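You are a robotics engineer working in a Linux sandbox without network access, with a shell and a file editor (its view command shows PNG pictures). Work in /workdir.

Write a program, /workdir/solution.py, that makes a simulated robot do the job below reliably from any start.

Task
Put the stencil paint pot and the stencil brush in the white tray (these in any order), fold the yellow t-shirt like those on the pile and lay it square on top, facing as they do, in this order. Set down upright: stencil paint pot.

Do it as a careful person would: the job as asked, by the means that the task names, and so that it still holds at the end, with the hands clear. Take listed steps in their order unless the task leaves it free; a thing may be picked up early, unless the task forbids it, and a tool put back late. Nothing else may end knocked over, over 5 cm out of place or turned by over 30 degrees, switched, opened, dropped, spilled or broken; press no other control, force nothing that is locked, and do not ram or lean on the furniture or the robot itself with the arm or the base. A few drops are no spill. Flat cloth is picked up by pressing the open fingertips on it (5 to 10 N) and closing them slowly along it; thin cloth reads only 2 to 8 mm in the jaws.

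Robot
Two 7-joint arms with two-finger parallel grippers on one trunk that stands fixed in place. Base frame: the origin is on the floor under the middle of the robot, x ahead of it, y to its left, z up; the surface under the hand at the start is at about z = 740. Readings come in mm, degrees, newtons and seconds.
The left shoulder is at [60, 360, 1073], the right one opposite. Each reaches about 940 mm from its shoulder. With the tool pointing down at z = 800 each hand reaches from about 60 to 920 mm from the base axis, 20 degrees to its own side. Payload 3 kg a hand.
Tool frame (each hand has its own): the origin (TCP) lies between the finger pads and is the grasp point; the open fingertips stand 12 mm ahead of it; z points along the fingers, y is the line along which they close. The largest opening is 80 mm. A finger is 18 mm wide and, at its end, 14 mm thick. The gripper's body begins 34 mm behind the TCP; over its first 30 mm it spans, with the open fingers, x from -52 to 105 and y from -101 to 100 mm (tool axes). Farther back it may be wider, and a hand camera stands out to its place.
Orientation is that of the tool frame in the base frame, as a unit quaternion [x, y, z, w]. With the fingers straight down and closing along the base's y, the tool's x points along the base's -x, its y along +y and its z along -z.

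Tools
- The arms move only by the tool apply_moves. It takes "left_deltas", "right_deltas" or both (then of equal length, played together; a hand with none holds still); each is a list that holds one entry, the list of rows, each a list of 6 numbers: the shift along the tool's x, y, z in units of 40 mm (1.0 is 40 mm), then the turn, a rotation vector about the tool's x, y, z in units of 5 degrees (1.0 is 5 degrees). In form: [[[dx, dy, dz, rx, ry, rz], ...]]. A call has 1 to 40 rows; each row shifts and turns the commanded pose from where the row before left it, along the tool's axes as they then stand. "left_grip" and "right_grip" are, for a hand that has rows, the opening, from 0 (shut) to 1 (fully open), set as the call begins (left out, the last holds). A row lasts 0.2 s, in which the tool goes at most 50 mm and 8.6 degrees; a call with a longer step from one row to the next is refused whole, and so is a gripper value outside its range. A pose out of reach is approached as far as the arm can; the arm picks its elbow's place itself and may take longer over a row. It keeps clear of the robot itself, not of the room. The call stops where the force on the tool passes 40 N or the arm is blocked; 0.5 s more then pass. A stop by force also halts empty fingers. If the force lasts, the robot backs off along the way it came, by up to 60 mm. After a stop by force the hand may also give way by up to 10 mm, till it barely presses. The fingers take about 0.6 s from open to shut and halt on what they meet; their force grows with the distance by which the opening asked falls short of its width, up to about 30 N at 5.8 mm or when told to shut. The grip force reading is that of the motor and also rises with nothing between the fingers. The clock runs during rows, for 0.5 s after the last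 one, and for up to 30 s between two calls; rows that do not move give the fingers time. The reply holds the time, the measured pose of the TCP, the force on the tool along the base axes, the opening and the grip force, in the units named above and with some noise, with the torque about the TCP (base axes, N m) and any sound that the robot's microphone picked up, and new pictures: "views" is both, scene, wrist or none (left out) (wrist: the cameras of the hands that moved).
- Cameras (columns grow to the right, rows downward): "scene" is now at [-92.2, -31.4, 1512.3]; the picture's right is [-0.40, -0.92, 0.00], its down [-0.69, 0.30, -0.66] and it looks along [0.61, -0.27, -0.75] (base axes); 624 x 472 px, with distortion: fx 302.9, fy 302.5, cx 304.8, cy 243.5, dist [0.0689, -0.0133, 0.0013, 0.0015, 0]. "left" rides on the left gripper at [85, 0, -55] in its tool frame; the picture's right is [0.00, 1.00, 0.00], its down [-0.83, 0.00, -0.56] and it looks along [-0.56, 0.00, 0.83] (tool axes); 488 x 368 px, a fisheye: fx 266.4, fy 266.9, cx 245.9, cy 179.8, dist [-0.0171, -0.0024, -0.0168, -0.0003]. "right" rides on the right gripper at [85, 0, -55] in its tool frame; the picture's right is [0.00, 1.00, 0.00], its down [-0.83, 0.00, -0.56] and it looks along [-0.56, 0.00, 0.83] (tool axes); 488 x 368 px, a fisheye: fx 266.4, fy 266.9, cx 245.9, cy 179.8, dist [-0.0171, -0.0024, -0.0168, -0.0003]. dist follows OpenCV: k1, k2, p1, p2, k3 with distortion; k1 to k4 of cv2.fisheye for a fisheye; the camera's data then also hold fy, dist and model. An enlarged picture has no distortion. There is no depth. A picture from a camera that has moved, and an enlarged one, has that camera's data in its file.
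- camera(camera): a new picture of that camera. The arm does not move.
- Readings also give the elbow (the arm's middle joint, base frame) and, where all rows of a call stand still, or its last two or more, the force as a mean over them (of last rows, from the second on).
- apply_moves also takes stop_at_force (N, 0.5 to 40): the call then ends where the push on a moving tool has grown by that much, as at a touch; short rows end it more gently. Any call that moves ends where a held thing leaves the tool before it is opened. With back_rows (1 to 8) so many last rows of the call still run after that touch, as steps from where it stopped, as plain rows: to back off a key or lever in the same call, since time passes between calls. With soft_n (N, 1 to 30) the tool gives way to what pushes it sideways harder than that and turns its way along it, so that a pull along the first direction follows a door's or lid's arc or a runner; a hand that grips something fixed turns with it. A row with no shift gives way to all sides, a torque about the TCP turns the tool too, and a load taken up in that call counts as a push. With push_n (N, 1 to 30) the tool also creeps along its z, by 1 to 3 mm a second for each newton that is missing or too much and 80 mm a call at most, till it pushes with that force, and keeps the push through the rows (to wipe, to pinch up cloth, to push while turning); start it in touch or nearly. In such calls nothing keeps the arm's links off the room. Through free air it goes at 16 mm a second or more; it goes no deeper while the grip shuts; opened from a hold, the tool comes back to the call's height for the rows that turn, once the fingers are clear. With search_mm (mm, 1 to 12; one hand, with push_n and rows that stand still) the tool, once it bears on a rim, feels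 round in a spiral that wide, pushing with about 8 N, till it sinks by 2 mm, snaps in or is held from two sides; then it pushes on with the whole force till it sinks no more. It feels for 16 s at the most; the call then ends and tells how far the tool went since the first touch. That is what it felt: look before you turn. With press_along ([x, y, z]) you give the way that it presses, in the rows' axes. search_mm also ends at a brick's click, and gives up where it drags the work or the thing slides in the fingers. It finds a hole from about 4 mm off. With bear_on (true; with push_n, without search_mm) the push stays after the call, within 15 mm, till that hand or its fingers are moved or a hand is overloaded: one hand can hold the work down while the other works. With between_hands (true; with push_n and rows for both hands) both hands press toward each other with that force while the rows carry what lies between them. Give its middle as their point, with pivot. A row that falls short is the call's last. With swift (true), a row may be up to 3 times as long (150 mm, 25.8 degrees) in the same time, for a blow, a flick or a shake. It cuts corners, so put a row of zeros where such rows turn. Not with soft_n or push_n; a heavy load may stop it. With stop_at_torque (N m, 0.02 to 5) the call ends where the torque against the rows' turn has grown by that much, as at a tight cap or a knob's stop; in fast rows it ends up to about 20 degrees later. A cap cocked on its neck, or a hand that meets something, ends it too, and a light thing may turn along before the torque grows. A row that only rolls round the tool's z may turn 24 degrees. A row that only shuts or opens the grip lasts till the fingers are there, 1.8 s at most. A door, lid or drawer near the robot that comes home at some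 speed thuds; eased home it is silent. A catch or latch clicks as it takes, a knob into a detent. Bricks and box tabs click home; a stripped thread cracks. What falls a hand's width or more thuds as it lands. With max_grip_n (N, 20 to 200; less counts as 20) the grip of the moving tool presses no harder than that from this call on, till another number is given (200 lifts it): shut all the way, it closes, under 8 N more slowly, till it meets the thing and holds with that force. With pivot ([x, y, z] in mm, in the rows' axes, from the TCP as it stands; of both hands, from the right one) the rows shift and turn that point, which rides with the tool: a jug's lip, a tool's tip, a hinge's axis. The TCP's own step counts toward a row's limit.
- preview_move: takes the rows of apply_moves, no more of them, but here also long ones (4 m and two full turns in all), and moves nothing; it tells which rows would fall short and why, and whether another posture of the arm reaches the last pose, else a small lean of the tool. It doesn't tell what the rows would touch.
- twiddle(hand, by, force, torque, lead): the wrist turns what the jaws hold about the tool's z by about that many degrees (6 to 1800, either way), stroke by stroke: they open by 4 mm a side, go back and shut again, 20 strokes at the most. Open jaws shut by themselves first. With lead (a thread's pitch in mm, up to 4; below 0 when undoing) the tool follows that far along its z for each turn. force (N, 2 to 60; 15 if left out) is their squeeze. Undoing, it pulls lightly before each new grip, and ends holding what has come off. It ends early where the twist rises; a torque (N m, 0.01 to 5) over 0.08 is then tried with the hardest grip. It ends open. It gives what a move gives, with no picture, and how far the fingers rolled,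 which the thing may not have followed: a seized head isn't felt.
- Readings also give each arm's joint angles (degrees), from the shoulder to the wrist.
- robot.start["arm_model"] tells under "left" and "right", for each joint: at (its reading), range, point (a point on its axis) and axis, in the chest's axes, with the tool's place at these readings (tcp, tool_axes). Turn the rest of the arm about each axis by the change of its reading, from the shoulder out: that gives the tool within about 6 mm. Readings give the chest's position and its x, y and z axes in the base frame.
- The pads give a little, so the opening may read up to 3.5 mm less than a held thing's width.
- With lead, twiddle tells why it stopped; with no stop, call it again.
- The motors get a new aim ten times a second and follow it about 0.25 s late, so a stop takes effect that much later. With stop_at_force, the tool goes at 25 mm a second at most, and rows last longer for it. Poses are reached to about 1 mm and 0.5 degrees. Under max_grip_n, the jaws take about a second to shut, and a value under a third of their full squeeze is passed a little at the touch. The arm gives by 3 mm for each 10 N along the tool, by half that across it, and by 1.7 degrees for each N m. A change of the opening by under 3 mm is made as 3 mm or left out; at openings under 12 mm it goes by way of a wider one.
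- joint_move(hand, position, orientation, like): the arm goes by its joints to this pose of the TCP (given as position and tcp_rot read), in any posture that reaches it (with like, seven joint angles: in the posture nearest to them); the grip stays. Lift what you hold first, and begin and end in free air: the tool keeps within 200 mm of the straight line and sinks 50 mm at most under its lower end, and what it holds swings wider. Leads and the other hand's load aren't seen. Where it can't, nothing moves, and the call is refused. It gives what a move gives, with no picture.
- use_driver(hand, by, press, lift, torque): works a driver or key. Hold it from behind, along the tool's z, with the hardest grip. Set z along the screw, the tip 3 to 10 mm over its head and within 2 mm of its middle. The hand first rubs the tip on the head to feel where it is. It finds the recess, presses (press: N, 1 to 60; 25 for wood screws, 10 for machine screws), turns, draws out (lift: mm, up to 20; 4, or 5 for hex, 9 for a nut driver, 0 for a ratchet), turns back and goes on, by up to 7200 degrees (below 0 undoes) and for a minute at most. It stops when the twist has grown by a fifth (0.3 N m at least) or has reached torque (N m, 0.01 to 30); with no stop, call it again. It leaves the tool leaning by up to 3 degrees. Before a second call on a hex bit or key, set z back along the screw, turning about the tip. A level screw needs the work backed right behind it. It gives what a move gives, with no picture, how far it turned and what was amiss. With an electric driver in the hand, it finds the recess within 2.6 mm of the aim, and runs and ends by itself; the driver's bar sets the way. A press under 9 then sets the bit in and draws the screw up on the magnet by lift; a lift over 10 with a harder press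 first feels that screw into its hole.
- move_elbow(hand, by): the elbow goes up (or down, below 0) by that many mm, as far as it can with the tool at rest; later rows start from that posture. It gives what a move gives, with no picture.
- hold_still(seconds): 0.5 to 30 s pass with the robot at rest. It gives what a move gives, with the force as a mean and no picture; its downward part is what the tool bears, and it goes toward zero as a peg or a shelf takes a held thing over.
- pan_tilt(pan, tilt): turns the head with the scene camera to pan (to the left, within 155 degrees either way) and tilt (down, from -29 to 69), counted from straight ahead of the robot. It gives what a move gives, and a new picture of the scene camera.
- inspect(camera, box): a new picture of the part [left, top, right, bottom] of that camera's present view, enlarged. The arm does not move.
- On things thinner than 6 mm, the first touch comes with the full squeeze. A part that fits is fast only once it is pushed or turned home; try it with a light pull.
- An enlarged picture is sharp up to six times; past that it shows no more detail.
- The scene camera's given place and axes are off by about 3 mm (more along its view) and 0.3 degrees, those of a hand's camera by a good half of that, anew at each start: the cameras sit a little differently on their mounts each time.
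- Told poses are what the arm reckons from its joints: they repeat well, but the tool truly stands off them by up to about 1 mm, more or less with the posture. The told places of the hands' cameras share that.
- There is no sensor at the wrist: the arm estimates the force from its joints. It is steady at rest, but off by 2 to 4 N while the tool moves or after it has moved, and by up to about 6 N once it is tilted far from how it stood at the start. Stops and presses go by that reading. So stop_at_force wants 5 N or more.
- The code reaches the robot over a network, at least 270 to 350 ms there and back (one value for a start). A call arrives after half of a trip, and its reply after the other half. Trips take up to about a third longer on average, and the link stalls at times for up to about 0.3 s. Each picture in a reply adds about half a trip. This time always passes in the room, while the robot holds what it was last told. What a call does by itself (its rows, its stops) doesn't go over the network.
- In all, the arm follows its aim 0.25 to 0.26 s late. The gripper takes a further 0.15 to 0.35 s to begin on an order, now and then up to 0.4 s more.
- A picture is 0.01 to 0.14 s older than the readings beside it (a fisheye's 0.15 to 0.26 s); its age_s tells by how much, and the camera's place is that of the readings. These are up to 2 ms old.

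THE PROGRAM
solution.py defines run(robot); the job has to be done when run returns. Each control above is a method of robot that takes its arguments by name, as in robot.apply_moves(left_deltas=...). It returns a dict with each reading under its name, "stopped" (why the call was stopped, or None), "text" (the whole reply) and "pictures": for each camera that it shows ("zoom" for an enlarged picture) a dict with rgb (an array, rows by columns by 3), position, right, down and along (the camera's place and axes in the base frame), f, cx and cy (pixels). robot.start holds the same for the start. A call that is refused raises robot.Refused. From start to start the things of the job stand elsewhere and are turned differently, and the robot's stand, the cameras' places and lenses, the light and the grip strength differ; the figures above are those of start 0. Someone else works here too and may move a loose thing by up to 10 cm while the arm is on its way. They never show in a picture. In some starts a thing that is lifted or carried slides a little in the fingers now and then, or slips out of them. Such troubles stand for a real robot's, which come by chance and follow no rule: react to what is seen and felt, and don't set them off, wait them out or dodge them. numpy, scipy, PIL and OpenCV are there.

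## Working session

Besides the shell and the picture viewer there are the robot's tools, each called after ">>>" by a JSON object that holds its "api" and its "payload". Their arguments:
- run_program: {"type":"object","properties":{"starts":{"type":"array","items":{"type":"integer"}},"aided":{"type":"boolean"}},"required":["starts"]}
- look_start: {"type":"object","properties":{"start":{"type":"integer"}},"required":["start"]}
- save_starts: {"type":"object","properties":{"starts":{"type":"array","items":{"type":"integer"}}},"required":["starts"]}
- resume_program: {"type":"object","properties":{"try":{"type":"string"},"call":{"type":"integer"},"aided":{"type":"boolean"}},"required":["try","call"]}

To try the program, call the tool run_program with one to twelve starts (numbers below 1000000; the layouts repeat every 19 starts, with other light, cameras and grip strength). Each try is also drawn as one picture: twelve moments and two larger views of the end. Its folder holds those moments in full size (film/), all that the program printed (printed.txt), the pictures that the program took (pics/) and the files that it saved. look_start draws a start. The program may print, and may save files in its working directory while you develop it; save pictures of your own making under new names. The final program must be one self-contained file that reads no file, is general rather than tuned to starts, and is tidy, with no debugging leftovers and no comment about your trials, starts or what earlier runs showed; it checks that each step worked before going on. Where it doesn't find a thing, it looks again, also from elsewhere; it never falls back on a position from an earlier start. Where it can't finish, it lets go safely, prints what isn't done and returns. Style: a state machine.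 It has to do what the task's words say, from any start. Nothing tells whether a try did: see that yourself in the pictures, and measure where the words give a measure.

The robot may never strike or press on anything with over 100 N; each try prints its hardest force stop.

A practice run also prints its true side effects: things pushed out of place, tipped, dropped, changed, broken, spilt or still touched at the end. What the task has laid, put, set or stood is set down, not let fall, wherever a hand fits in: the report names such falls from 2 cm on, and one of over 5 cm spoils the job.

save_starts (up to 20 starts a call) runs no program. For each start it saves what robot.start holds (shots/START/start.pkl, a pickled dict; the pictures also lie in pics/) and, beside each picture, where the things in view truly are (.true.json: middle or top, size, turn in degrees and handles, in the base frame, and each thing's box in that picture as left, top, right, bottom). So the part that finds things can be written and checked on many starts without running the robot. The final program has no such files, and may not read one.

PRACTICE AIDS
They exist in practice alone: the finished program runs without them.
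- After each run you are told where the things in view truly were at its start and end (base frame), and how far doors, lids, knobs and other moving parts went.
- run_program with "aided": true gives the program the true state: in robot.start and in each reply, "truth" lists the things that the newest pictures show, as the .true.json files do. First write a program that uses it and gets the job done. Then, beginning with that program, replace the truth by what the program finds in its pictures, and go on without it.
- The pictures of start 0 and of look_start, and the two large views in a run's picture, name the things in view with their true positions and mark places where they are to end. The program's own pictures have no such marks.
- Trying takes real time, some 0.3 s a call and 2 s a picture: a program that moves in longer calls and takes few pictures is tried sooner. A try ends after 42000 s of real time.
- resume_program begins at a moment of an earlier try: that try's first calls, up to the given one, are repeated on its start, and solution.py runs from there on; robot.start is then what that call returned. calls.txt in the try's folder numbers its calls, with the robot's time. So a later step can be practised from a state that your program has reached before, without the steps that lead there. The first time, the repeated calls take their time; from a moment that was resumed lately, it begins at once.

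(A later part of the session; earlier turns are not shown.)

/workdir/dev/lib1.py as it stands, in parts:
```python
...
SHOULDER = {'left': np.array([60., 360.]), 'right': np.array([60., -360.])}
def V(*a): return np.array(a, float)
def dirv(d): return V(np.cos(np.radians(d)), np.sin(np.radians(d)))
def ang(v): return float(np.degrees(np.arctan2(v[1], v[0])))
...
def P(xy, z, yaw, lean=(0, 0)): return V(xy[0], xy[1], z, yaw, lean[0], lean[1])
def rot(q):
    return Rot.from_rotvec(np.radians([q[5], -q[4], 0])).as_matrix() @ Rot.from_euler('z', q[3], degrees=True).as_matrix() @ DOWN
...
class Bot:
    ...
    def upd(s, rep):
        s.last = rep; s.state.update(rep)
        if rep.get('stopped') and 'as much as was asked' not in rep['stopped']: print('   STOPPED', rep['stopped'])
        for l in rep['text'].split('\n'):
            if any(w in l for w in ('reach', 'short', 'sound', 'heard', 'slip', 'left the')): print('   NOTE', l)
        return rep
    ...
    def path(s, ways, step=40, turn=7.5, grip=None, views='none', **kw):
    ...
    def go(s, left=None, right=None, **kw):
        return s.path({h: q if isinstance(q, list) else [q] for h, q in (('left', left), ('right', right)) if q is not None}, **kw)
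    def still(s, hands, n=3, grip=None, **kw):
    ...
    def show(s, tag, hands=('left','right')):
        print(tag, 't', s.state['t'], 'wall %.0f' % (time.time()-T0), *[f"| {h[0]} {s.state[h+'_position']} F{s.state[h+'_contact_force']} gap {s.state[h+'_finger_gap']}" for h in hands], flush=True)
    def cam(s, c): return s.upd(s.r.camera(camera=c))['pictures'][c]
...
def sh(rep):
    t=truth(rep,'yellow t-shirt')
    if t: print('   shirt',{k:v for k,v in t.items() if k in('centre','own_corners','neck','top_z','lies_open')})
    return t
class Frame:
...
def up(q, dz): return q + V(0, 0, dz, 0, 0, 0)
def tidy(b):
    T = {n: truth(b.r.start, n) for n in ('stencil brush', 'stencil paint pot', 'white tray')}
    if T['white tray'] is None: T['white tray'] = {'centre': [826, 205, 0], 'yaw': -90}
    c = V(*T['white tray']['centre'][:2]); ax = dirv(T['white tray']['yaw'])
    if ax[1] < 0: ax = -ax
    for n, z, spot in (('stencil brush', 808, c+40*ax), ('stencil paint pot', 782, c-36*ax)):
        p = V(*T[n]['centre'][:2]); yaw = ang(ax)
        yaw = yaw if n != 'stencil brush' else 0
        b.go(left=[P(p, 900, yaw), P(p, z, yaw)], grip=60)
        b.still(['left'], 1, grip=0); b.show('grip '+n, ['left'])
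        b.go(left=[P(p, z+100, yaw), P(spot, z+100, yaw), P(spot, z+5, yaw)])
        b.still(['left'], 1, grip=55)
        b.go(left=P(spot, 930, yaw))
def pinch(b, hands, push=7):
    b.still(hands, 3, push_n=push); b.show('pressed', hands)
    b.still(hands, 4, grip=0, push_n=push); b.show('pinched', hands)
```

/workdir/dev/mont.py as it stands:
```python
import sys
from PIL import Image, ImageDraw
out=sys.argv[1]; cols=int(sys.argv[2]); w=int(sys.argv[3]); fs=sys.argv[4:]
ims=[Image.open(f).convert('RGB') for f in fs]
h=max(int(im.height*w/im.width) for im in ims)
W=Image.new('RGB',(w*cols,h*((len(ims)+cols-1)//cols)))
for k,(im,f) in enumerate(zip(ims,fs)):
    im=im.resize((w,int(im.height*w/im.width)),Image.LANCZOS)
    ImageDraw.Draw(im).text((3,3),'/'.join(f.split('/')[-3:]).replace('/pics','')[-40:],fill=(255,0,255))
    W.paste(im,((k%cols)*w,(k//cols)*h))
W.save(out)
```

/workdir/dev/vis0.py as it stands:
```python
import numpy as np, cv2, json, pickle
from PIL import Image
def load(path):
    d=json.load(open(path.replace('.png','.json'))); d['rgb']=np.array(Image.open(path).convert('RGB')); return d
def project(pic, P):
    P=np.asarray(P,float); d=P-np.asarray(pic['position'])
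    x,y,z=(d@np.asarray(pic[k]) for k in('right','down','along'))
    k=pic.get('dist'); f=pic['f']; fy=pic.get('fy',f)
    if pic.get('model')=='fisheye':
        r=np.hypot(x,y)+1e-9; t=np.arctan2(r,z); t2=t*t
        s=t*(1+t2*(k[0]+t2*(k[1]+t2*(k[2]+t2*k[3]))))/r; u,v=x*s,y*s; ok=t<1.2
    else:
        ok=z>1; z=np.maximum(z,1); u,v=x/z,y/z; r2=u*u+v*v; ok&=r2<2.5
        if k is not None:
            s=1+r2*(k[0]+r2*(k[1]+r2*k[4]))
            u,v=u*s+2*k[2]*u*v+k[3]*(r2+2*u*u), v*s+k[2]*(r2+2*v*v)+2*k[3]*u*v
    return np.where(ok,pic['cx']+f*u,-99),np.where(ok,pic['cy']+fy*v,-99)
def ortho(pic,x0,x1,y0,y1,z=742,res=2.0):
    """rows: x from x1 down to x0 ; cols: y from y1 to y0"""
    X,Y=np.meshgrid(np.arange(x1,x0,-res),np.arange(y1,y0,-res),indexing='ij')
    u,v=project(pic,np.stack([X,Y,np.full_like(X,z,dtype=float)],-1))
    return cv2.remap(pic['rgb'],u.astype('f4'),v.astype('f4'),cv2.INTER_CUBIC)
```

```bash
cd /workdir; ls -la --time-style=full-iso runs/005*/{solution.py,printed.txt}; for s in 5 4; do cut -c1-200 runs/005_start$s/printed.txt | head -24; done; cut -c1-200 runs/005_start18/printed.txt | head -12;  python3 dev/mont.py pics/m.png 4 480 $(ls runs/005_start18/pics/*.png | tail -n +4)
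```

```text
-rw-r--r-- 1 agent agent 3617 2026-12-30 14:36:33.877198032 +0000 runs/005_start18/printed.txt
-rw-r--r-- 1 agent agent 8007 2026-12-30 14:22:40.573902723 +0000 runs/005_start18/solution.py
-rw-r--r-- 1 agent agent 5179 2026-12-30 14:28:25.281174674 +0000 runs/005_start4/printed.txt
-rw-r--r-- 1 agent agent 8007 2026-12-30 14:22:39.860355630 +0000 runs/005_start4/solution.py
-rw-r--r-- 1 agent agent 5441 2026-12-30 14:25:15.589165606 +0000 runs/005_start5/printed.txt
-rw-r--r-- 1 agent agent 8007 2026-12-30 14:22:39.732927410 +0000 runs/005_start5/solution.py
   shirt {'centre': [788.0, -217.0, 742.0], 'top_z': 749.0, 'own_corners': [[534.0, -88.0, 742.0], [585.0, -417.0, 742.0], [940.0, -448.0, 743.0], [862.0, 50.0, 743.0]], 'lies_open': 1.0, 'neck': [989
grip stencil brush t 4.1 wall 12 | l [583.3, 367.8, 807.9] F[-0.1, -1.2, -1.1] gap 23.2
   NOTE left hand out of reach, approached as far as the arm can: row 15 (row 15: the arm would meet the other arm; short by 13.0 mm and 6.0 degrees)
   short left [567.  32. 902. 101.  -0.  -0.] wanted [559.  22. 782. 107.   0.   0.]
grip stencil paint pot t 16.0 wall 42 | l [566.9, 32.3, 901.9] F[1.7, -1.7, -2.2] gap 0.0
   NOTE left hand out of reach, approached as far as the arm can: row 1 (row 1: the arm would meet the other arm; short by 24.0 mm and 6.0 degrees)
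   short left [567.  32. 902. 101.  -0.  -0.] wanted [736. 125. 787. 107.   0.   0.]
   NOTE left hand out of reach, approached as far as the arm can: row 1 (row 1: the arm would meet the other arm; short by 38.0 mm and 1.0 degrees)
   short left [568.  32. 902. 101.  -0.  -0.] wanted [736. 125. 930. 107.   0.   0.]
tidied t 19.7 wall 51 | l [568.1, 32.5, 902.2] F[0.0, -0.4, -2.2] gap 54.6 | r [515.8, -154.2, 1032.0] F[0.1, 1.6, 0.0] gap 80.0
   NOTE left hand out of reach, approached as far as the arm can: row 1 (row 1: the arm would meet the other arm; short by 7.0 mm and 7.0 degrees)
   short left [568.  33. 902. 101.  -0.  -0.] wanted [ 566. -130.  756.  -81.    0.    0.]
   short right [ 520. -163. 1025.    4.    0.    0.] wanted [ 603. -367.  756.   99.    0.    0.]
pressed t 22.7 wall 57 | l [567.9, 33.0, 892.0] F[0.7, 0.1, -0.6] gap 24.6 | r [519.6, -162.7, 1019.7] F[-0.2, 1.7, 1.5] gap 25.1
   short left [ 307. -139.  811.  -81.    0.    0.] wanted [ 306. -138.  890.  -81.    0.    0.]
   short right [ 342. -374.  985.   98.    0.    0.] wanted [ 343. -375. 1018.   99.    0.    0.]
slid t 28.9 wall 74 | l [306.6, -138.9, 811.4] F[0.9, -1.4, -2.4] gap 24.6 | r [342.0, -374.3, 985.2] F[0.8, 1.7, 0.5] gap 25.1
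look t 34.0 wall 88 | l [299.2, 100.1, 949.6] F[0.5, -0.7, -3.0] gap 31.6 | r [480.2, -300.1, 1050.1] F[0.0, 2.3, 0.8] gap 32.1
   shirt {'centre': [788.0, -217.0, 742.0], 'top_z': 749.0, 'own_corners': [[534.0, -88.0, 742.0], [585.0, -417.0, 742.0], [940.0, -448.0, 743.0], [862.0, 50.0, 743.0]], 'lies_open': 1.0, 'neck': [989
   NOTE right hand out of reach, approached as far as the arm can: row 21 (row 21: the arm is stretched; short by 21.0 mm and 7.0 degrees)
   short left [ 513. -106.  874.    1.   -0.    0.] wanted [ 563. -156.  756.    9.    0.    0.]
   short right [ 836. -144.  900.  146.   -0.    0.] wanted [943. -97. 756. 189.   0.   0.]
down t 39.9 wall 103 | l [513.1, -106.2, 873.8] F[1.3, -1.0, -2.9] gap 31.6 | r [836.4, -143.9, 900.2] F[-1.0, -0.3, 0.9] gap 32.1
pressed t 41.3 wall 107 | l [513.2, -106.2, 861.2] F[0.9, -0.4, -2.3] gap 31.6 | r [836.5, -143.5, 895.0] F[0.4, 0.8, -0.3] gap 32.1
   shirt {'centre': [657.0, -246.0, 742.0], 'top_z': 748.0, 'own_corners': [[425.0, -80.0, 742.0], [426.0, -413.0, 742.0], [772.0, -498.0, 743.0], [771.0, 7.0, 743.0]], 'lies_open': 1.0, 'neck': [860.
grip stencil brush t 7.5 wall 18 | l [578.4, 274.3, 807.5] F[2.1, 1.0, -1.0] gap 23.1
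grip stencil paint pot t 19.4 wall 47 | l [641.7, 61.4, 782.1] F[2.1, -0.1, 0.6] gap 41.4
tidied t 25.7 wall 65 | l [825.8, 170.1, 930.0] F[1.7, 0.0, -0.6] gap 55.2 | r [577.1, -271.8, 1074.1] F[0.3, -0.7, -0.6] gap 80.1
pressed t 33.5 wall 156 | l [449.1, -125.4, 754.5] F[-0.6, 2.3, 7.4] gap 25.2 | r [450.4, -366.0, 755.2] F[0.3, -0.6, 4.9] gap 24.6
   NOTE right hand out of reach, approached as far as the arm can: row 7 (row 7: joint 4 at its end (1 is at the shoulder); short by 4.0 mm and 0.0 degrees)
slid t 35.7 wall 219 | l [325.5, -139.7, 754.9] F[4.4, 1.6, 6.5] gap 25.2 | r [328.9, -379.3, 754.9] F[2.5, -0.5, 5.8] gap 24.6
   NOTE right hand out of reach, approached as far as the arm can: row 4 (row 4: joint 5, 6 at its end (1 is at the shoulder); short by 10.0 mm and 4.0 degrees)
   short left [319. -80. 876. -75.  -0.  -0.] wanted [300. 100. 950. -30.   0.   0.]
   short right [ 362. -363.  894.   71.    1.   -0.] wanted [ 480. -300. 1050.    0.    0.    0.]
look t 41.1 wall 307 | l [319.2, -79.6, 876.3] F[1.6, 0.3, -1.1] gap 60.3 | r [361.5, -363.4, 894.1] F[0.8, -1.6, 0.4] gap 59.7
   shirt {'centre': [536.0, -258.0, 742.0], 'top_z': 754.0, 'own_corners': [[302.0, -95.0, 742.0], [310.0, -417.0, 742.0], [653.0, -510.0, 743.0], [647.0, -6.0, 742.0]], 'lies_open': 1.0, 'neck': [738
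   NOTE right hand out of reach, approached as far as the arm can: row 2 (row 2: joint 5, 6 at its end (1 is at the shoulder); short by 27.0 mm and 7.0 degrees)
   short left [319. -91. 873. -65.  -0.   0.] wanted [ 324. -161.  756.    0.    0.    0.]
   short right [ 386. -350.  894.   78.    2.    0.] wanted [ 709. -161.  756.  180.    0.    0.]
down t 42.9 wall 310 | l [319.3, -90.7, 873.2] F[1.1, 0.8, 0.2] gap 60.3 | r [385.5, -349.7, 893.5] F[0.4, -0.7, 0.0] gap 59.7
pressed t 44.3 wall 312 | l [319.4, -90.1, 865.1] F[0.6, 1.3, 1.0] gap 60.3 | r [385.5, -349.3, 887.4] F[0.7, -1.4, 0.7] gap 59.7
pinched t 47.0 wall 317 | l [319.5, -90.0, 854.8] F[1.2, -0.5, -0.1] gap 0.0 | r [385.3, -350.3, 882.8] F[1.0, -1.9, 1.7] gap 0.0
   NOTE right hand out of reach, approached as far as the arm can: row 4 (row 4: joint 5, 6 at its end (1 is at the shoulder); short by 25.0 mm and 6.0 degrees)
   short left [ 320. -108.  835.  -49.   -0.    0.] wanted [ 327. -188.  900.  -10.    0.    0.]
   short right [ 446. -313.  861.   98.    2.    0.] wanted [ 706. -254.  900.  170.    0.    0.]
   shirt {'centre': [536.0, -258.0, 742.0], 'top_z': 754.0, 'own_corners': [[302.0, -95.0, 742.0], [310.0, -417.0, 742.0], [653.0, -510.0, 743.0], [647.0, -6.0, 742.0]], 'lies_open': 1.0, 'neck': [738
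lifting t 48.6 wall 323 | l [319.9, -107.9, 834.7] F[0.4, 1.4, 0.0] gap 0.0 | r [445.8, -313.4, 860.8] F[0.3, -1.0, -0.4] gap 0.0
   NOTE right hand out of reach, approached as far as the arm can: row 1 (row 1: joint 5, 6 at its end (1 is at the shoulder); short by 27.0 mm and 4.0 degrees)
   shirt {'centre': [689.0, -230.0, 742.0], 'top_z': 748.0, 'own_corners': [[460.0, -61.0, 742.0], [456.0, -394.0, 742.0], [801.0, -483.0, 743.0], [807.0, 21.0, 743.0]], 'lies_open': 1.0, 'neck': [892
grip stencil brush t 4.5 wall 12 | l [494.0, 78.1, 807.6] F[0.6, 1.1, 0.5] gap 23.1
grip stencil paint pot t 16.6 wall 47 | l [571.1, 301.2, 782.8] F[0.8, -0.6, 0.2] gap 41.9
tidied t 22.8 wall 62 | l [766.0, 170.0, 930.6] F[1.0, -0.1, 0.0] gap 54.9 | r [626.8, -219.5, 975.2] F[2.3, -0.3, -0.2] gap 80.1
pressed t 27.8 wall 126 | l [350.4, 200.5, 948.8] F[0.1, 1.2, -0.6] gap 54.9 | r [482.6, -227.9, 754.4] F[-3.4, 0.1, 9.1] gap 80.1
slid t 30.4 wall 210 | l [350.6, 200.5, 948.7] F[-0.1, 0.8, -0.6] gap 54.9 | r [326.0, -258.8, 754.7] F[3.0, 1.7, 5.2] gap 80.1
   NOTE right hand out of reach, approached as far as the arm can: row 2 (row 2: joint 4 at its end (1 is at the shoulder); short by 25.0 mm and 0.0 degrees)
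   short left [344. 187. 984.  -4.   0.   0.] wanted [300. 100. 950. -30.   0.   0.]
   short right [ 331. -261.  803.   -1.   -0.    0.] wanted [ 480. -300. 1050.    0.    0.    0.]
look t 32.5 wall 233 | l [344.0, 186.8, 984.2] F[0.6, 0.9, 0.6] gap 44.7 | r [331.2, -260.8, 802.6] F[0.7, 0.7, -2.2] gap 44.7
   shirt {'centre': [535.0, -249.0, 743.0], 'top_z': 772.0, 'own_corners': [[300.0, -93.0, 742.0], [309.0, -425.0, 742.0], [686.0, -415.0, 755.0], [646.0, -3.0, 743.0]], 'lies_open': 0.98, 'neck': [73
down t 39.3 wall 251 | l [321.6, -164.2, 757.3] F[-0.7, 1.6, 0.4] gap 44.7 | r [706.5, -159.7, 757.6] F[1.0, 1.1, -1.8] gap 44.7
```

View /workdir/pics/m.png

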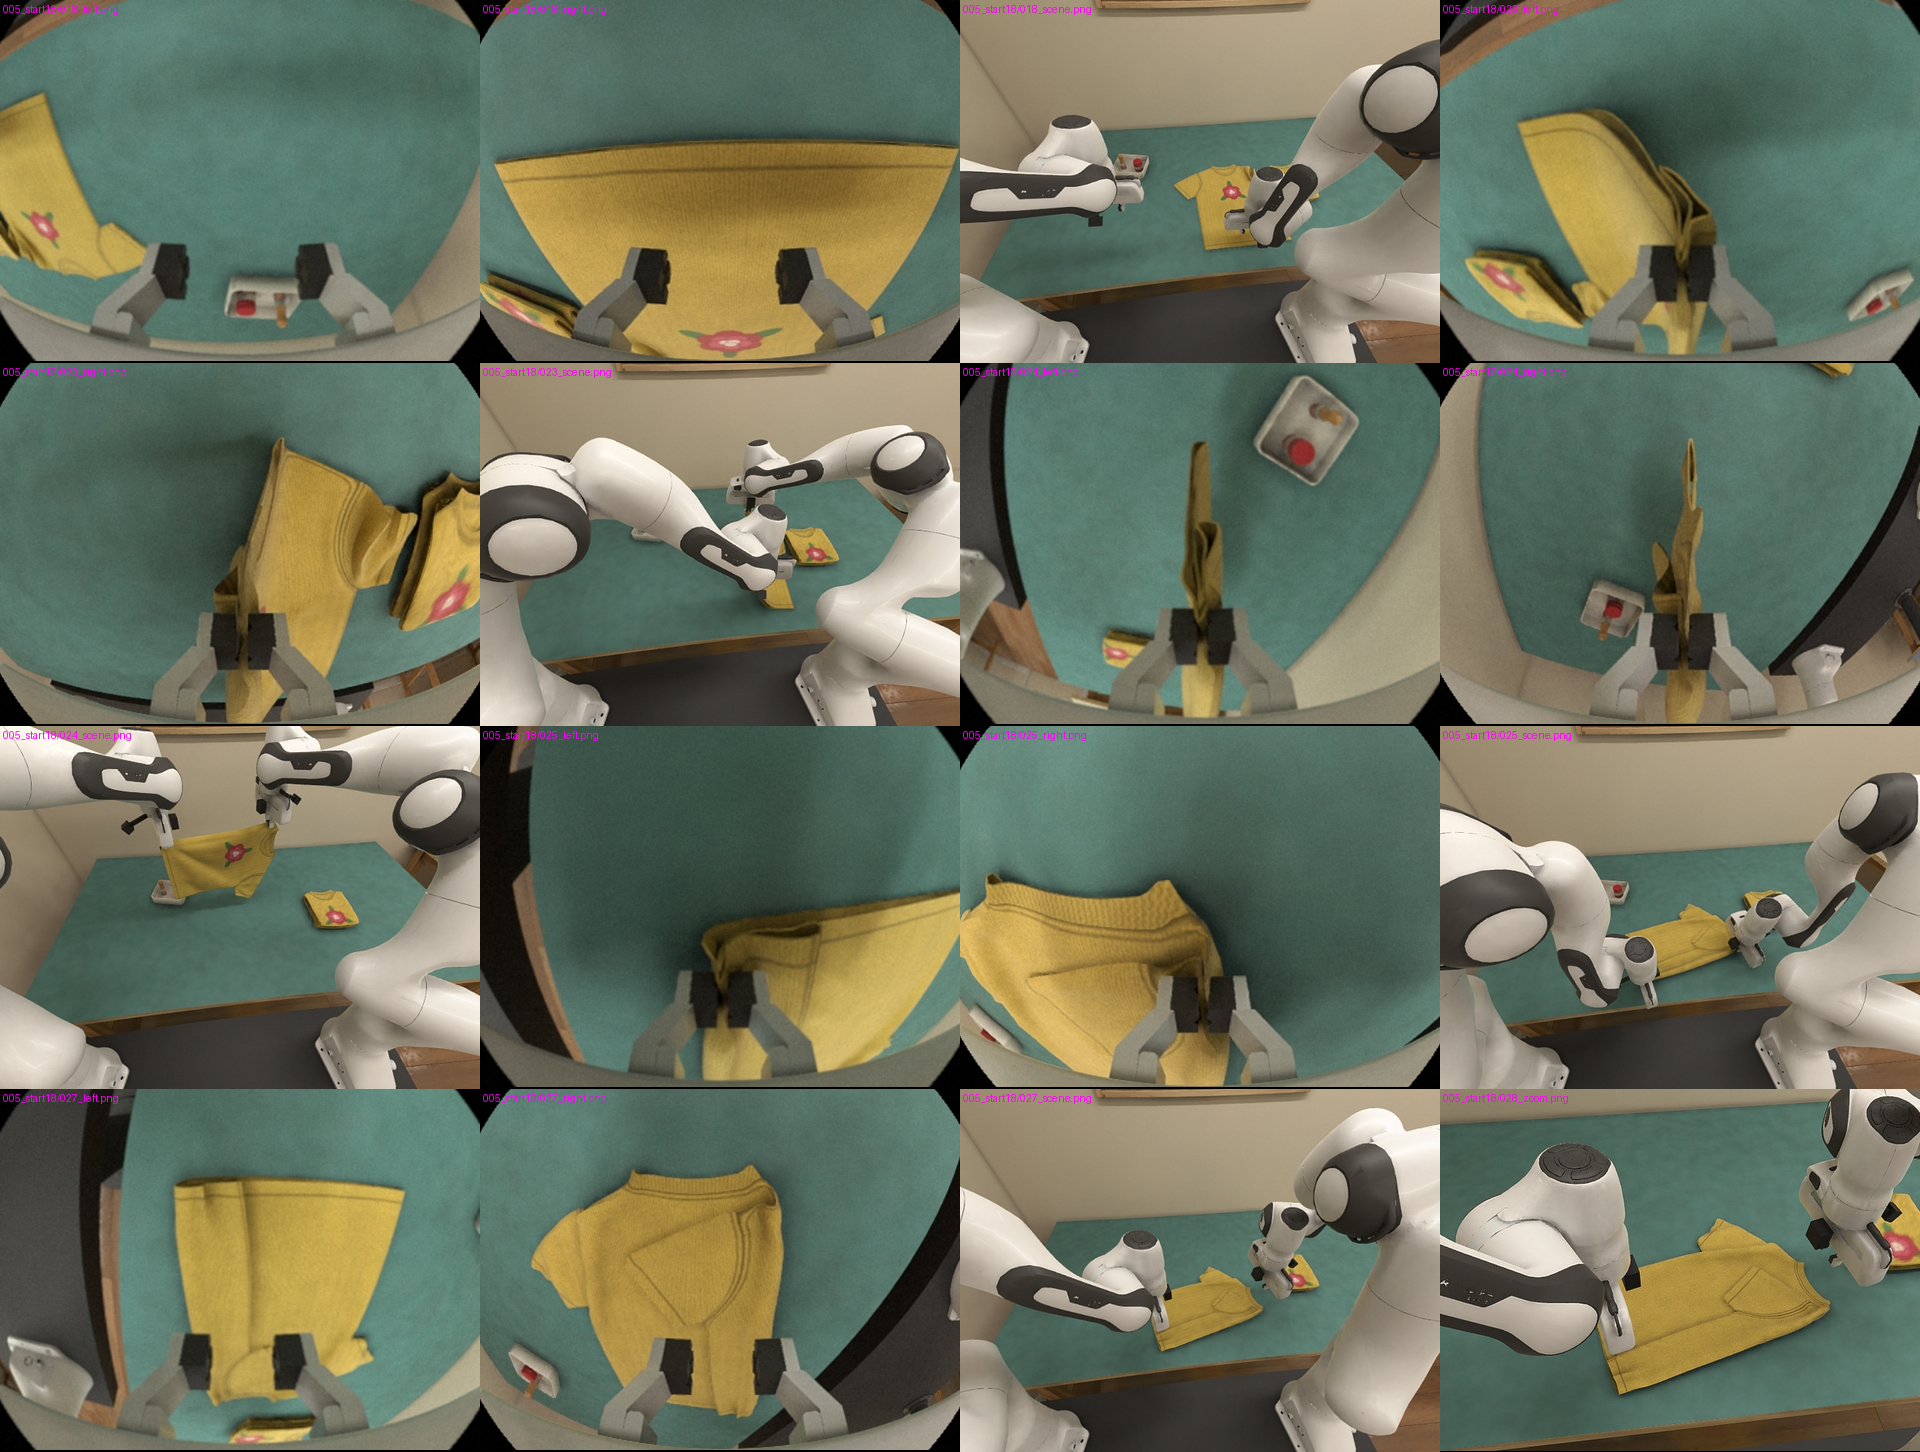

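```bash
cd /workdir/dev; cat > oview.py <<'E'
import sys
from vis0 import *
# oview.py out x0 x1 y0 y1 z res files...
out=sys.argv[1]; x0,x1,y0,y1,z,res=map(float,sys.argv[2:8]); T=[]
for f in sys.argv[8:]:
    o=ortho(load(f),x0,x1,y0,y1,z=z,res=res).copy()
    for x in np.arange(np.ceil(x0/100)*100,x1,100):
        for y in np.arange(np.ceil(y0/100)*100,y1,100):
            c=(int((y1-y)/res),int((x1-x)/res)); cv2.drawMarker(o,c,(0,0,255),cv2.MARKER_CROSS,7); 
            if x%200==0 and y%200==0: cv2.putText(o,f'{x:.0f},{y:.0f}',c,0,0.4,(0,0,255),1)
    cv2.putText(o,'/'.join(f.split('/')[-3::2]),(4,14),0,0.45,(255,0,255),1)
    T.append(o)
n=max(1,int(1900//T[0].shape[1]))
n=min(n,len(T))
while len(T)%n: T.append(T[0]*0)
Image.fromarray(np.vstack([np.hstack(T[i:i+n]) for i in range(0,len(T),n)])).save(out)
E
python3 oview.py ../pics/m.png 220 720 -420 200 745 1 ../runs/005_start18/pics/027_{left,right,scene}.png
python3 mont.py ../pics/m2.png 3 624 ../runs/005_start4/film/{07,08,11}*.png
```

```text
(no output)
```

View /workdir/pics/m.png

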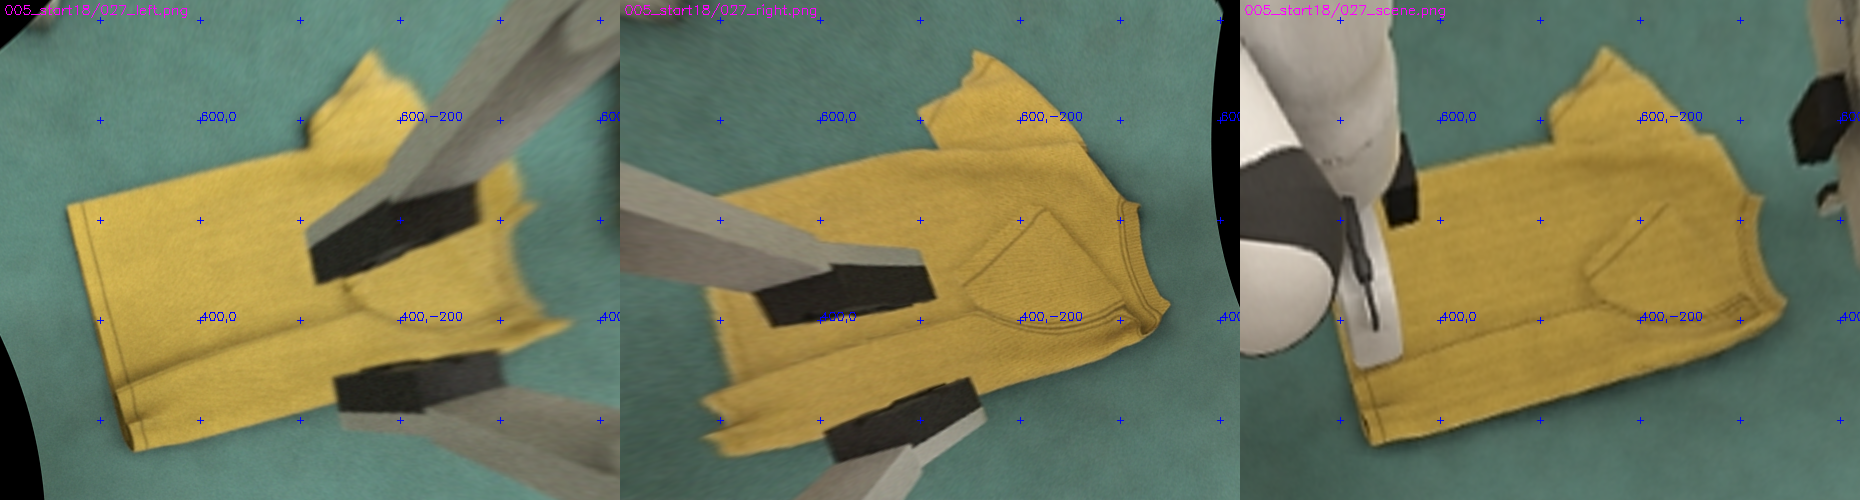

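View /workdir/pics/m2.png

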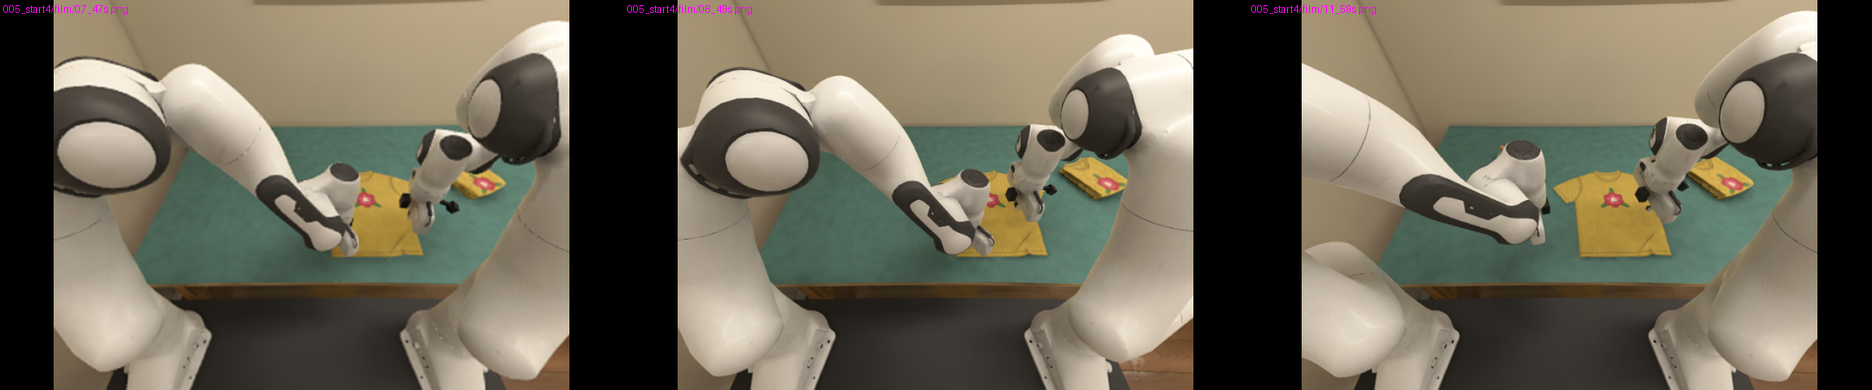

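```bash
cd /workdir/dev; python3 - <<'E'
s=open('lib1.py').read()
s=s.replace("""gap {s.state[h+'_finger_gap']}" for h in hands]""","""gap {s.state[h+'_finger_gap']} q{[round(a) for a in s.state[h+'_joint angles']]}" for h in hands]""")
open('lib1.py','w').write(s)
E
cat > e3.py <<'E'
def seq(*ws): return {h: [w[h] for w in ws] for h in ws[0]}
def run(robot):
    b = Bot(robot); b.show('start')
    G = Frame(V(504,129)-166*dirv(14.5), -75.5)
    b.go(right=P((520,-330),900,105), left=P((450,120),900,-75), grip=45); b.show('out')
    vl, vr, ur = 166-10, 250-14, 325
    l, r = P(G(16, vl), 756, G.a), P(G(ur, vr), 756, G.a+180)
    b.go(left=[up(l, 60), l], right=[up(r, 60), r]); b.show('down')
    pinch(b, ['left', 'right'])
    fl = 100
    ws = []
    for t in np.radians([20, 45, 70, 95, 120, 145, 165, 180]):
        w = {}
        for h, u, v, yaw in (('left', 16, vl, G.a), ('right', ur, vr, G.a+180)):
            L = v-fl
            w[h] = P(G(u, fl+L*np.cos(t)), 757+0.8*L*np.sin(t)+(10 if h=='left' else 14)*t/np.pi, yaw)
        ws.append(w)
    b.path(seq(*ws[:4]), step=25, views='wrist'); b.show('mid')
    b.path(seq(*ws[4:]), step=25, views='wrist'); b.show('over'); sh(b.last)
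    b.still(['left', 'right'], 1, grip=25)
    w = ws[-1]
    b.path(seq({h: q+np.r_[-12*G.V, 35, 0, 0, 0] for h, q in w.items()}, dict(left=P(G(60, 0), 1000, G.a), right=P(G(380, 60), 1000, G.a+180))), views='both'); sh(b.last); b.show('free')
    # half fold
    def two(G, u, z, lean=15, v0=5, w=68):
        return dict(left=P(G(u, v0+w), z, G.a-90, -lean*G.V), right=P(G(u, v0-w), z, G.a+90, lean*G.V))
    b.path(seq(dict(left=P(G(0, 140), 900, G.a-90), right=P(G(200, -20), 900, G.a+90)), two(G, 10, 830), two(G, 10, 766)), grip=50); b.show('down')
    pinch(b, ['left', 'right'])
    H = Frame(G(-110, 20), G.a)
    b.path(seq(two(G, 0, 770), two(H, 10, 772)), step=25, views='scene'); sh(b.last); b.show('dragged')
    ws = [two(H, 212-202*np.cos(t), 760+150*np.sin(t)+20*t/np.pi) for t in np.radians([20, 45, 70, 95, 120, 145, 165, 180])]
    b.path(seq(*ws), step=28, views='both'); b.show('over'); sh(b.last)
    b.still(['left', 'right'], 1, grip=28)
    b.path(seq(two(H, 430, 820), dict(left=P((400, 200), 950, -60), right=P(H(380, 20), 980, G.a+180))), views='both'); sh(b.last); b.show('free')
E
cat lib1.py e3.py > ../solution.py; tail -3 ../runs/005_start18/calls.txt
```

```text
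21 61.0 s apply_moves
22 64.1 s apply_moves
23 64.8 s inspect
```

>>> {"api": "resume_program", "payload": {"try": "runs/005_start18", "call": 22, "aided": true}}

```text
start 18: the program ran to its end; ended at 93 s after 15 calls; force stops 0; side effects: none; picture: runs/006_start18/film.png
truly, at the start (base frame, mm): stencil paint pot middle [571.0, 301.0, 766.0], turned -41.0 degrees; white tray inside top [774.0, 205.0, 744.0], turned -103.0 degrees; stencil brush middle [494.0, 78.0, 782.0], turned 169.0 degrees; yellow t-shirt middle [689.0, -230.0, 742.0], its own corners (two of the hem, then the upper outer ends) [[460.0, -61.0, 742.0], [456.0, -394.0, 742.0], [801.0, -483.0, 743.0], [807.0, 21.0, 743.0]], the middle of its top edge [892.0, -232.0, 742.0], 100% lying open; white tray middle [774.0, 205.0, 760.0], turned -103.0 degrees; folded yellow t-shirt middle [583.0, -522.0, 771.0], turned -91.0 degrees; folded yellow t-shirt middle [593.0, -520.0, 750.0], turned -93.0 degrees
truly, at the end (base frame, mm): stencil paint pot middle [766.0, 169.0, 770.0], turned -41.0 degrees; stencil brush middle [783.0, 243.0, 786.0], turned 169.0 degrees; yellow t-shirt middle [442.0, -124.0, 745.0], its own corners (two of the hem, then the upper outer ends) [[330.0, 86.0, 756.0], [504.0, 129.0, 742.0], [661.0, -177.0, 742.0], [511.0, -228.0, 749.0]], the middle of its top edge [466.0, -323.0, 742.0], 75% lying open; folded yellow t-shirt middle [583.0, -522.0, 771.0], turned -91.0 degrees; folded yellow t-shirt middle [593.0, -520.0, 750.0], turned -93.0 degrees; white tray middle [774.0, 205.0, 760.0], turned -103.0 degrees
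2, 93]
pinched t 82.7 wall 849 | l [396.7, 76.9, 865.9] F[0.6, -0.5, 1.0] gap 0.0 q[60, 5, -20, 149, 4, 26, -59] | r [403.2, -225.7, 845.4] F[0.1, -0.4, -0.4] gap 0.0 q[42, 22, -25, 130, -162, -31, 92]
   NOTE right hand out of reach, approached as far as the arm can: row 9 (row 9: joint 6, 7 at its end (1 is at the shoulder); short by 13.0 mm and 3.0 degrees)
   short left [ 408.   95.  805. -141.  -10.   -2.] wanted [ 408.  208.  772. -166.  -15.   -4.]
   short right [330. -47. 799.  45.   9.   3.] wanted [277. 173. 772.  14.  15.   4.]
   shirt {'centre': [442.0, -124.0, 745.0], 'top_z': 767.0, 'own_corners': [[330.0, 86.0, 756.0], [504.0, 129.0, 742.0], [661.0, -177.0, 742.0], [511.0, -228.0, 749.0]], 'lies_open': 0.75, 'neck': [466.0, -323.0, 742.0]}
dragged t 85.3 wall 858 | l [407.9, 95.1, 805.2] F[-0.3, 1.7, 0.4] gap 0.0 q[46, 16, -8, 144, 22, 28, -123] | r [329.9, -47.0, 799.2] F[-0.1, 0.3, -2.5] gap 0.0 q[100, 43, -61, 135, -108, -33, 119]
   NOTE right hand out of reach, approached as far as the arm can: row 1 (row 1: joint 6, 7 at its end (1 is at the shoulder); short by 20.0 mm and 3.0 degrees)
   short left [ 408.  108.  807. -144.  -10.   -3.] wanted [ 509. -184.  780. -166.  -15.   -4.]
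   short right [328. -40. 798.  43.  10.   4.] wanted [ 378. -218.  780.   14.   15.    4.]
over t 86.4 wall 865 | l [408.5, 107.8, 807.1] F[0.6, -0.1, 0.2] gap 0.0 q[44, 15, -8, 145, 22, 28, -128] | r [327.6, -40.2, 798.4] F[0.2, -0.1, -1.6] gap 0.0 q[101, 43, -62, 135, -105, -33, 118]
   shirt {'centre': [442.0, -124.0, 745.0], 'top_z': 767.0, 'own_corners': [[330.0, 86.0, 756.0], [504.0, 129.0, 742.0], [661.0, -177.0, 742.0], [511.0, -228.0, 749.0]], 'lies_open': 0.75, 'neck': [466.0, -323.0, 742.0]}
   NOTE right hand out of reach, approached as far as the arm can: row 17 (row 17: joint 6, 7 at its end (1 is at the shoulder); short by 8.0 mm and 3.0 degrees)
   short left [ 453.   14.  889. -109.   -7.   -2.] wanted [400. 200. 950. -60.   0.   0.]
   short right [ 416. -199.  900.   60.    8.    2.] wanted [ 450. -164.  980.  104.    0.    0.]
   shirt {'centre': [442.0, -124.0, 745.0], 'top_z': 767.0, 'own_corners': [[330.0, 86.0, 756.0], [504.0, 129.0, 742.0], [661.0, -177.0, 742.0], [511.0, -228.0, 749.0]], 'lies_open': 0.75, 'neck': [466.0, -323.0, 742.0]}
free t 92.4 wall 884 | l [452.9, 14.3, 888.7] F[-0.1, 0.5, 0.4] gap 28.1 q[56, 14, -16, 129, 15, 42, -81] | r [415.6, -199.1, 899.6] F[0.4, 0.0, -1.7] gap 28.1 q[72, 18, -54, 131, -154, -33, 118]
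```

```bash
cd /workdir; grep -v "shirt {" runs/006_start18/printed.txt | cut -c1-260 | head -14; cat runs/006_start18/calls.txt | tail -5
```

```text
start t 64.1 wall 799 | l [323.2, 66.0, 933.5] F[1.3, -0.1, -0.1] gap 25.0 q[64, -14, -17, 157, -13, 35, -16] | r [413.6, -310.5, 905.9] F[-0.2, 0.7, -0.6] gap 24.7 q[47, 10, -45, 135, -164, -33, 65]
   NOTE right hand out of reach, approached as far as the arm can: row 1 (row 1: joint 5, 6 at its end (1 is at the shoulder); short by 18.0 mm and 2.0 degrees)
   short left [355.  79. 925. -75.   3.   1.] wanted [450. 120. 900. -75.   0.   0.]
   short right [ 423. -312.  907.  105.    6.    2.] wanted [ 520. -330.  900.  105.    0.    0.]
out t 66.1 wall 802 | l [355.3, 79.2, 924.9] F[1.3, -0.2, 0.9] gap 45.0 q[63, -10, -20, 155, -11, 34, -22] | r [422.9, -312.4, 906.6] F[-0.4, 1.0, -0.1] gap 44.7 q[46, 11, -44, 134, -162, -33, 63]
   NOTE right hand out of reach, approached as far as the arm can: row 1 (row 1: joint 5, 6 at its end (1 is at the shoulder); short by 12.0 mm and 1.0 degrees)
   short left [373.  84. 912. -75.   2.   0.] wanted [498. 111. 756. -76.   0.   0.]
   short right [ 442. -300.  900.  105.    6.    2.] wanted [ 653. -168.  756.  104.    0.    0.]
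down t 67.1 wall 803 | l [373.4, 83.5, 911.6] F[0.2, 0.6, 0.5] gap 45.0 q[63, -6, -22, 154, -8, 31, -27] | r [441.7, -300.4, 900.5] F[0.3, 0.4, -1.8] gap 44.7 q[36, 14, -32, 130, -164, -33, 67]
pressed t 68.4 wall 806 | l [373.0, 83.6, 904.3] F[0.8, 0.3, 1.1] gap 45.0 q[63, -5, -22, 154, -8, 30, -27] | r [443.0, -300.5, 891.9] F[0.6, 0.6, -1.3] gap 44.7 q[35, 15, -32, 130, -163, -32, 66]
pinched t 70.6 wall 811 | l [374.3, 83.1, 897.5] F[0.7, 0.2, 1.5] gap 0.0 q[63, -4, -22, 154, -7, 29, -27] | r [443.7, -299.6, 881.3] F[0.5, 0.1, -1.5] gap 0.0 q[34, 16, -31, 130, -161, -30, 64]
   NOTE right hand out of reach, approached as far as the arm can: row 3 (row 3: joint 5, 6 at its end (1 is at the shoulder); short by 12.0 mm and 1.0 degrees)
   short left [407.  91. 864. -75.   2.   1.] wanted [439.  96. 807. -76.   0.   0.]
   short right [ 488. -271.  860.  105.    6.    2.] wanted [ 510. -205.  873.  104.    0.    0.]
33 82.7 s apply_moves
34 85.3 s apply_moves
35 86.4 s apply_moves
36 88.2 s apply_moves
37 92.4 s apply_moves
```

```bash
cd /workdir/dev; cat > kin.py <<'E'
import numpy as np, pickle
from scipy.spatial.transform import Rotation as Rot
M=pickle.load(open('/workdir/shots/0/start.pkl','rb'))['arm_model']
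CH=np.array([0,0,1073.])
def fk(h,q):
    m=M[h]; R=np.eye(3); t=np.zeros(3); pts=[]; ax=[]
    for p,a,d in zip(m['point'],m['axis'],np.array(q)-m['at']):
        p=R@np.array(p)+t; a=R@np.array(a); a/=np.linalg.norm(a); pts.append(p+CH); ax.append(a)
        Q=Rot.from_rotvec(a*np.radians(d)).as_matrix(); R=Q@R; t=Q@(t-p)+p
    return R@np.array(m['tcp'])+t+CH, R@np.array(m['tool_axes']).T, np.array(pts), np.array(ax)
def ik(h,q,p,R,it=30,null=0.0):
    q=np.array(q,float); lo,hi=np.array(M[h]['range']).T
    for _ in range(it):
        P,Q,pts,ax=fk(h,q); e=np.r_[(p-P)/300,Rot.from_matrix(R@Q.T).as_rotvec()]
        if np.abs(e).max()<1e-4: break
        J=np.vstack([np.cross(ax,P-pts).T/300,ax.T])
        dq=J.T@np.linalg.solve(J@J.T+1e-3*np.eye(6),e)
        q=np.clip(q+np.degrees(np.clip(dq,-.3,.3)),lo,hi)
    return q,np.linalg.norm(e[:3])*300
if __name__=='__main__':
    from lib1 import rot,P
    for lean in (0,15,-15):
      print('lean',lean)
      for z in (756,800,900,1000,1120):
        q=[0,10,0,120,0,45,0]; row=[]
        for r in (820,800,780,740,600,500,440,400,360,330,300):
            q2,e=ik('right',[0,10,0,120,0,45,0],np.array([60+r,-360,z]),rot(P((0,0),0,0,(lean,0))),it=100)
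            row.append(f'{r}:{q2[3]:.0f}/{q2[5]:.0f}'+('!' if e>1 else ''))
        print(z,*row)
E
python3 kin.py
```

```text
lean 0
756 820:15/85! 800:27/69 780:53/57 740:73/47 600:114/27 500:135/16 440:146/10 400:153/6 360:160/1 330:165/-2 300:169/-6
800 820:12/80! 800:39/67 780:57/59 740:76/50 600:116/31 500:137/21 440:148/16 400:155/13 360:162/9 330:167/7 300:172/4
900 820:17/89! 800:42/74 780:58/66 740:77/58 600:116/42 500:137/35 440:149/32 400:156/30 360:163/30 330:168/30 300:174/31
1000 820:12/103! 800:21/91! 780:50/78 740:72/69 600:112/55 500:133/50 440:144/49 400:151/49 360:158/50 330:163/52 300:167/54
1120 820:17/125! 800:15/120! 780:17/110! 740:54/87 600:102/71 500:123/67 440:133/67 400:139/69 360:145/70 330:149/73 300:153/75
lean 15
756 820:56/38 800:67/33 780:75/29 740:89/22 600:123/4 500:142/-8 440:153/-15 400:159/-20 360:165/-25 330:170/-29 300:174/-33!
800 820:61/39 800:70/35 780:78/31 740:91/25 600:125/8 500:145/-2 440:156/-8 400:162/-12 360:169/-17 330:174/-20 300:174/-23!
900 820:64/46 800:73/42 780:81/39 740:94/33 600:128/19 500:147/12 440:158/9 400:165/8 360:172/8 330:174/9! 300:174/13!
1000 820:60/56 800:70/52 780:78/49 740:91/44 600:125/33 500:145/29 440:155/29 400:162/30 360:168/32 330:173/35 300:174/40!
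1120 820:35/77 800:55/69 780:65/65 740:81/59 600:116/49 500:135/48 440:145/49 400:150/51 360:156/55 330:159/58 300:163/62
lean -15
756 820:17/116! 800:17/113! 780:17/106! 740:40/79 600:101/50 500:124/39 440:136/33 400:144/29 360:151/25 330:156/22 300:161/19
800 820:17/120! 800:17/114! 780:15/109! 740:45/81 600:102/54 500:125/44 440:138/38 400:145/35 360:153/31 330:158/29 300:163/27
900 820:17/131! 800:17/121! 780:13/114! 740:45/89 600:102/64 500:125/56 440:138/52 400:145/50 360:153/49 330:158/48 300:163/48
1000 820:17/143! 800:17/136! 780:17/130! 740:21/107! 600:97/76 500:121/69 440:133/67 400:140/66 360:147/66 330:152/67 300:157/68
1120 820:17/148! 800:17/148! 780:17/147! 740:17/138! 600:85/92 500:110/86 440:122/85 400:129/85 360:135/85 330:139/86 300:144/88
```

```bash
cd /workdir/dev; cat > e4.py <<'E'
import json
def run(robot):
    b = Bot(robot); T = {}
    def note(tag):
        for t in b.last.get('truth', []):
            k = t['name'] + (str(int(t['centre'][2] > 760)) if 'folded' in t['name'] else '')
            if k in T and 'centre' in t and np.linalg.norm(V(*t['centre'])-V(*T[k]['centre'])) > 3: print(tag, 'moved', k, T[k]['centre'], t['centre'], t.get('tilt'))
            T[k] = t
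        json.dump(T, open(f'truth_{tag}.json', 'w'))
    note('start')
    b.upd(robot.pan_tilt(pan=-12, tilt=48)); note('pan')
    b.go(left=P((540, 210), 1100, 0), right=P((600, -480), 1100, 0), views='both'); note('survey')
    c = V(*T['white tray']['centre'][:2]); ax = dirv(T['white tray']['yaw'])
    b.go(left=P(c-V(30, 0), 930, 0), right=P((640, -640), 1000, 0), views='wrist'); note('tray')
    p = V(*T['folded yellow t-shirt1']['centre'][:2])
    b.go(right=P(p+V(20,0)-V(40,-20)*(np.linalg.norm(p-SHOULDER['right'])>720), 980, 0), views='wrist'); note('pile')
    b.go(right=P((520, -560), 1080, 0))
    c = V(*T['white tray']['centre'][:2]); ax = dirv(T['white tray']['yaw'])
    if ax[1] < 0: ax = -ax
    rad = (c-SHOULDER['left'])/np.linalg.norm(c-SHOULDER['left']); c = c-15*rad
    for n, z, spot in (('stencil brush', 808, c+38*ax), ('stencil paint pot', 782, c-34*ax)):
        yaw = ang(ax)-180 if False else 0
        if n != 'stencil brush': yaw = ang(ax); yaw = yaw-180 if yaw > 75 else yaw
        if n != 'stencil brush' and yaw < 0: spot = spot
        p = V(*T[n]['centre'][:2])
        b.go(left=P(p, 900, yaw), grip=80, views='wrist'); note(n[-3:]+'_above')
        p = V(*T[n]['centre'][:2])
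        b.go(left=P(p, z+45, yaw), views='wrist'); note(n[-3:]+'_near')
        p = V(*T[n]['centre'][:2])
        b.go(left=[P(p, z+45, yaw), P(p, z, yaw)], views='wrist'); note(n[-3:]+'_at')
        b.still(['left'], 1, grip=0); b.show('grip '+n, ['left'])
        b.go(left=[P(p, z+70, yaw)], views='wrist'); note(n[-3:]+'_lift'); b.show('lift', ['left'])
        b.go(left=[P(spot, z+70, yaw)], views='wrist'); note(n[-3:]+'_over'); b.show('over', ['left'])
        b.go(left=[P(spot, z+14, yaw)])
        b.go(left=[P(spot, z-4, yaw)], step=4, stop_at_force=5); b.show('set', ['left'])
        b.still(['left'], 1, grip=55)
        b.go(left=P(spot, 930, yaw), views='wrist'); note(n[-3:]+'_done')
        if n == 'stencil brush' and ang(ax) > 75: pass
E
python3 - <<'E'
s=open('/workdir/dev/e4.py').read()
s=s.replace("    if ax[1] < 0: ax = -ax\n","    if not -120 < ang(ax) <= 60: ax = -ax\n").replace("yaw = ang(ax); yaw = yaw-180 if yaw > 75 else yaw","yaw = ang(ax)")
open('/workdir/dev/e4.py','w').write(s)
E
cat lib1.py e4.py > ../solution.py
```

```text
(no output)
```

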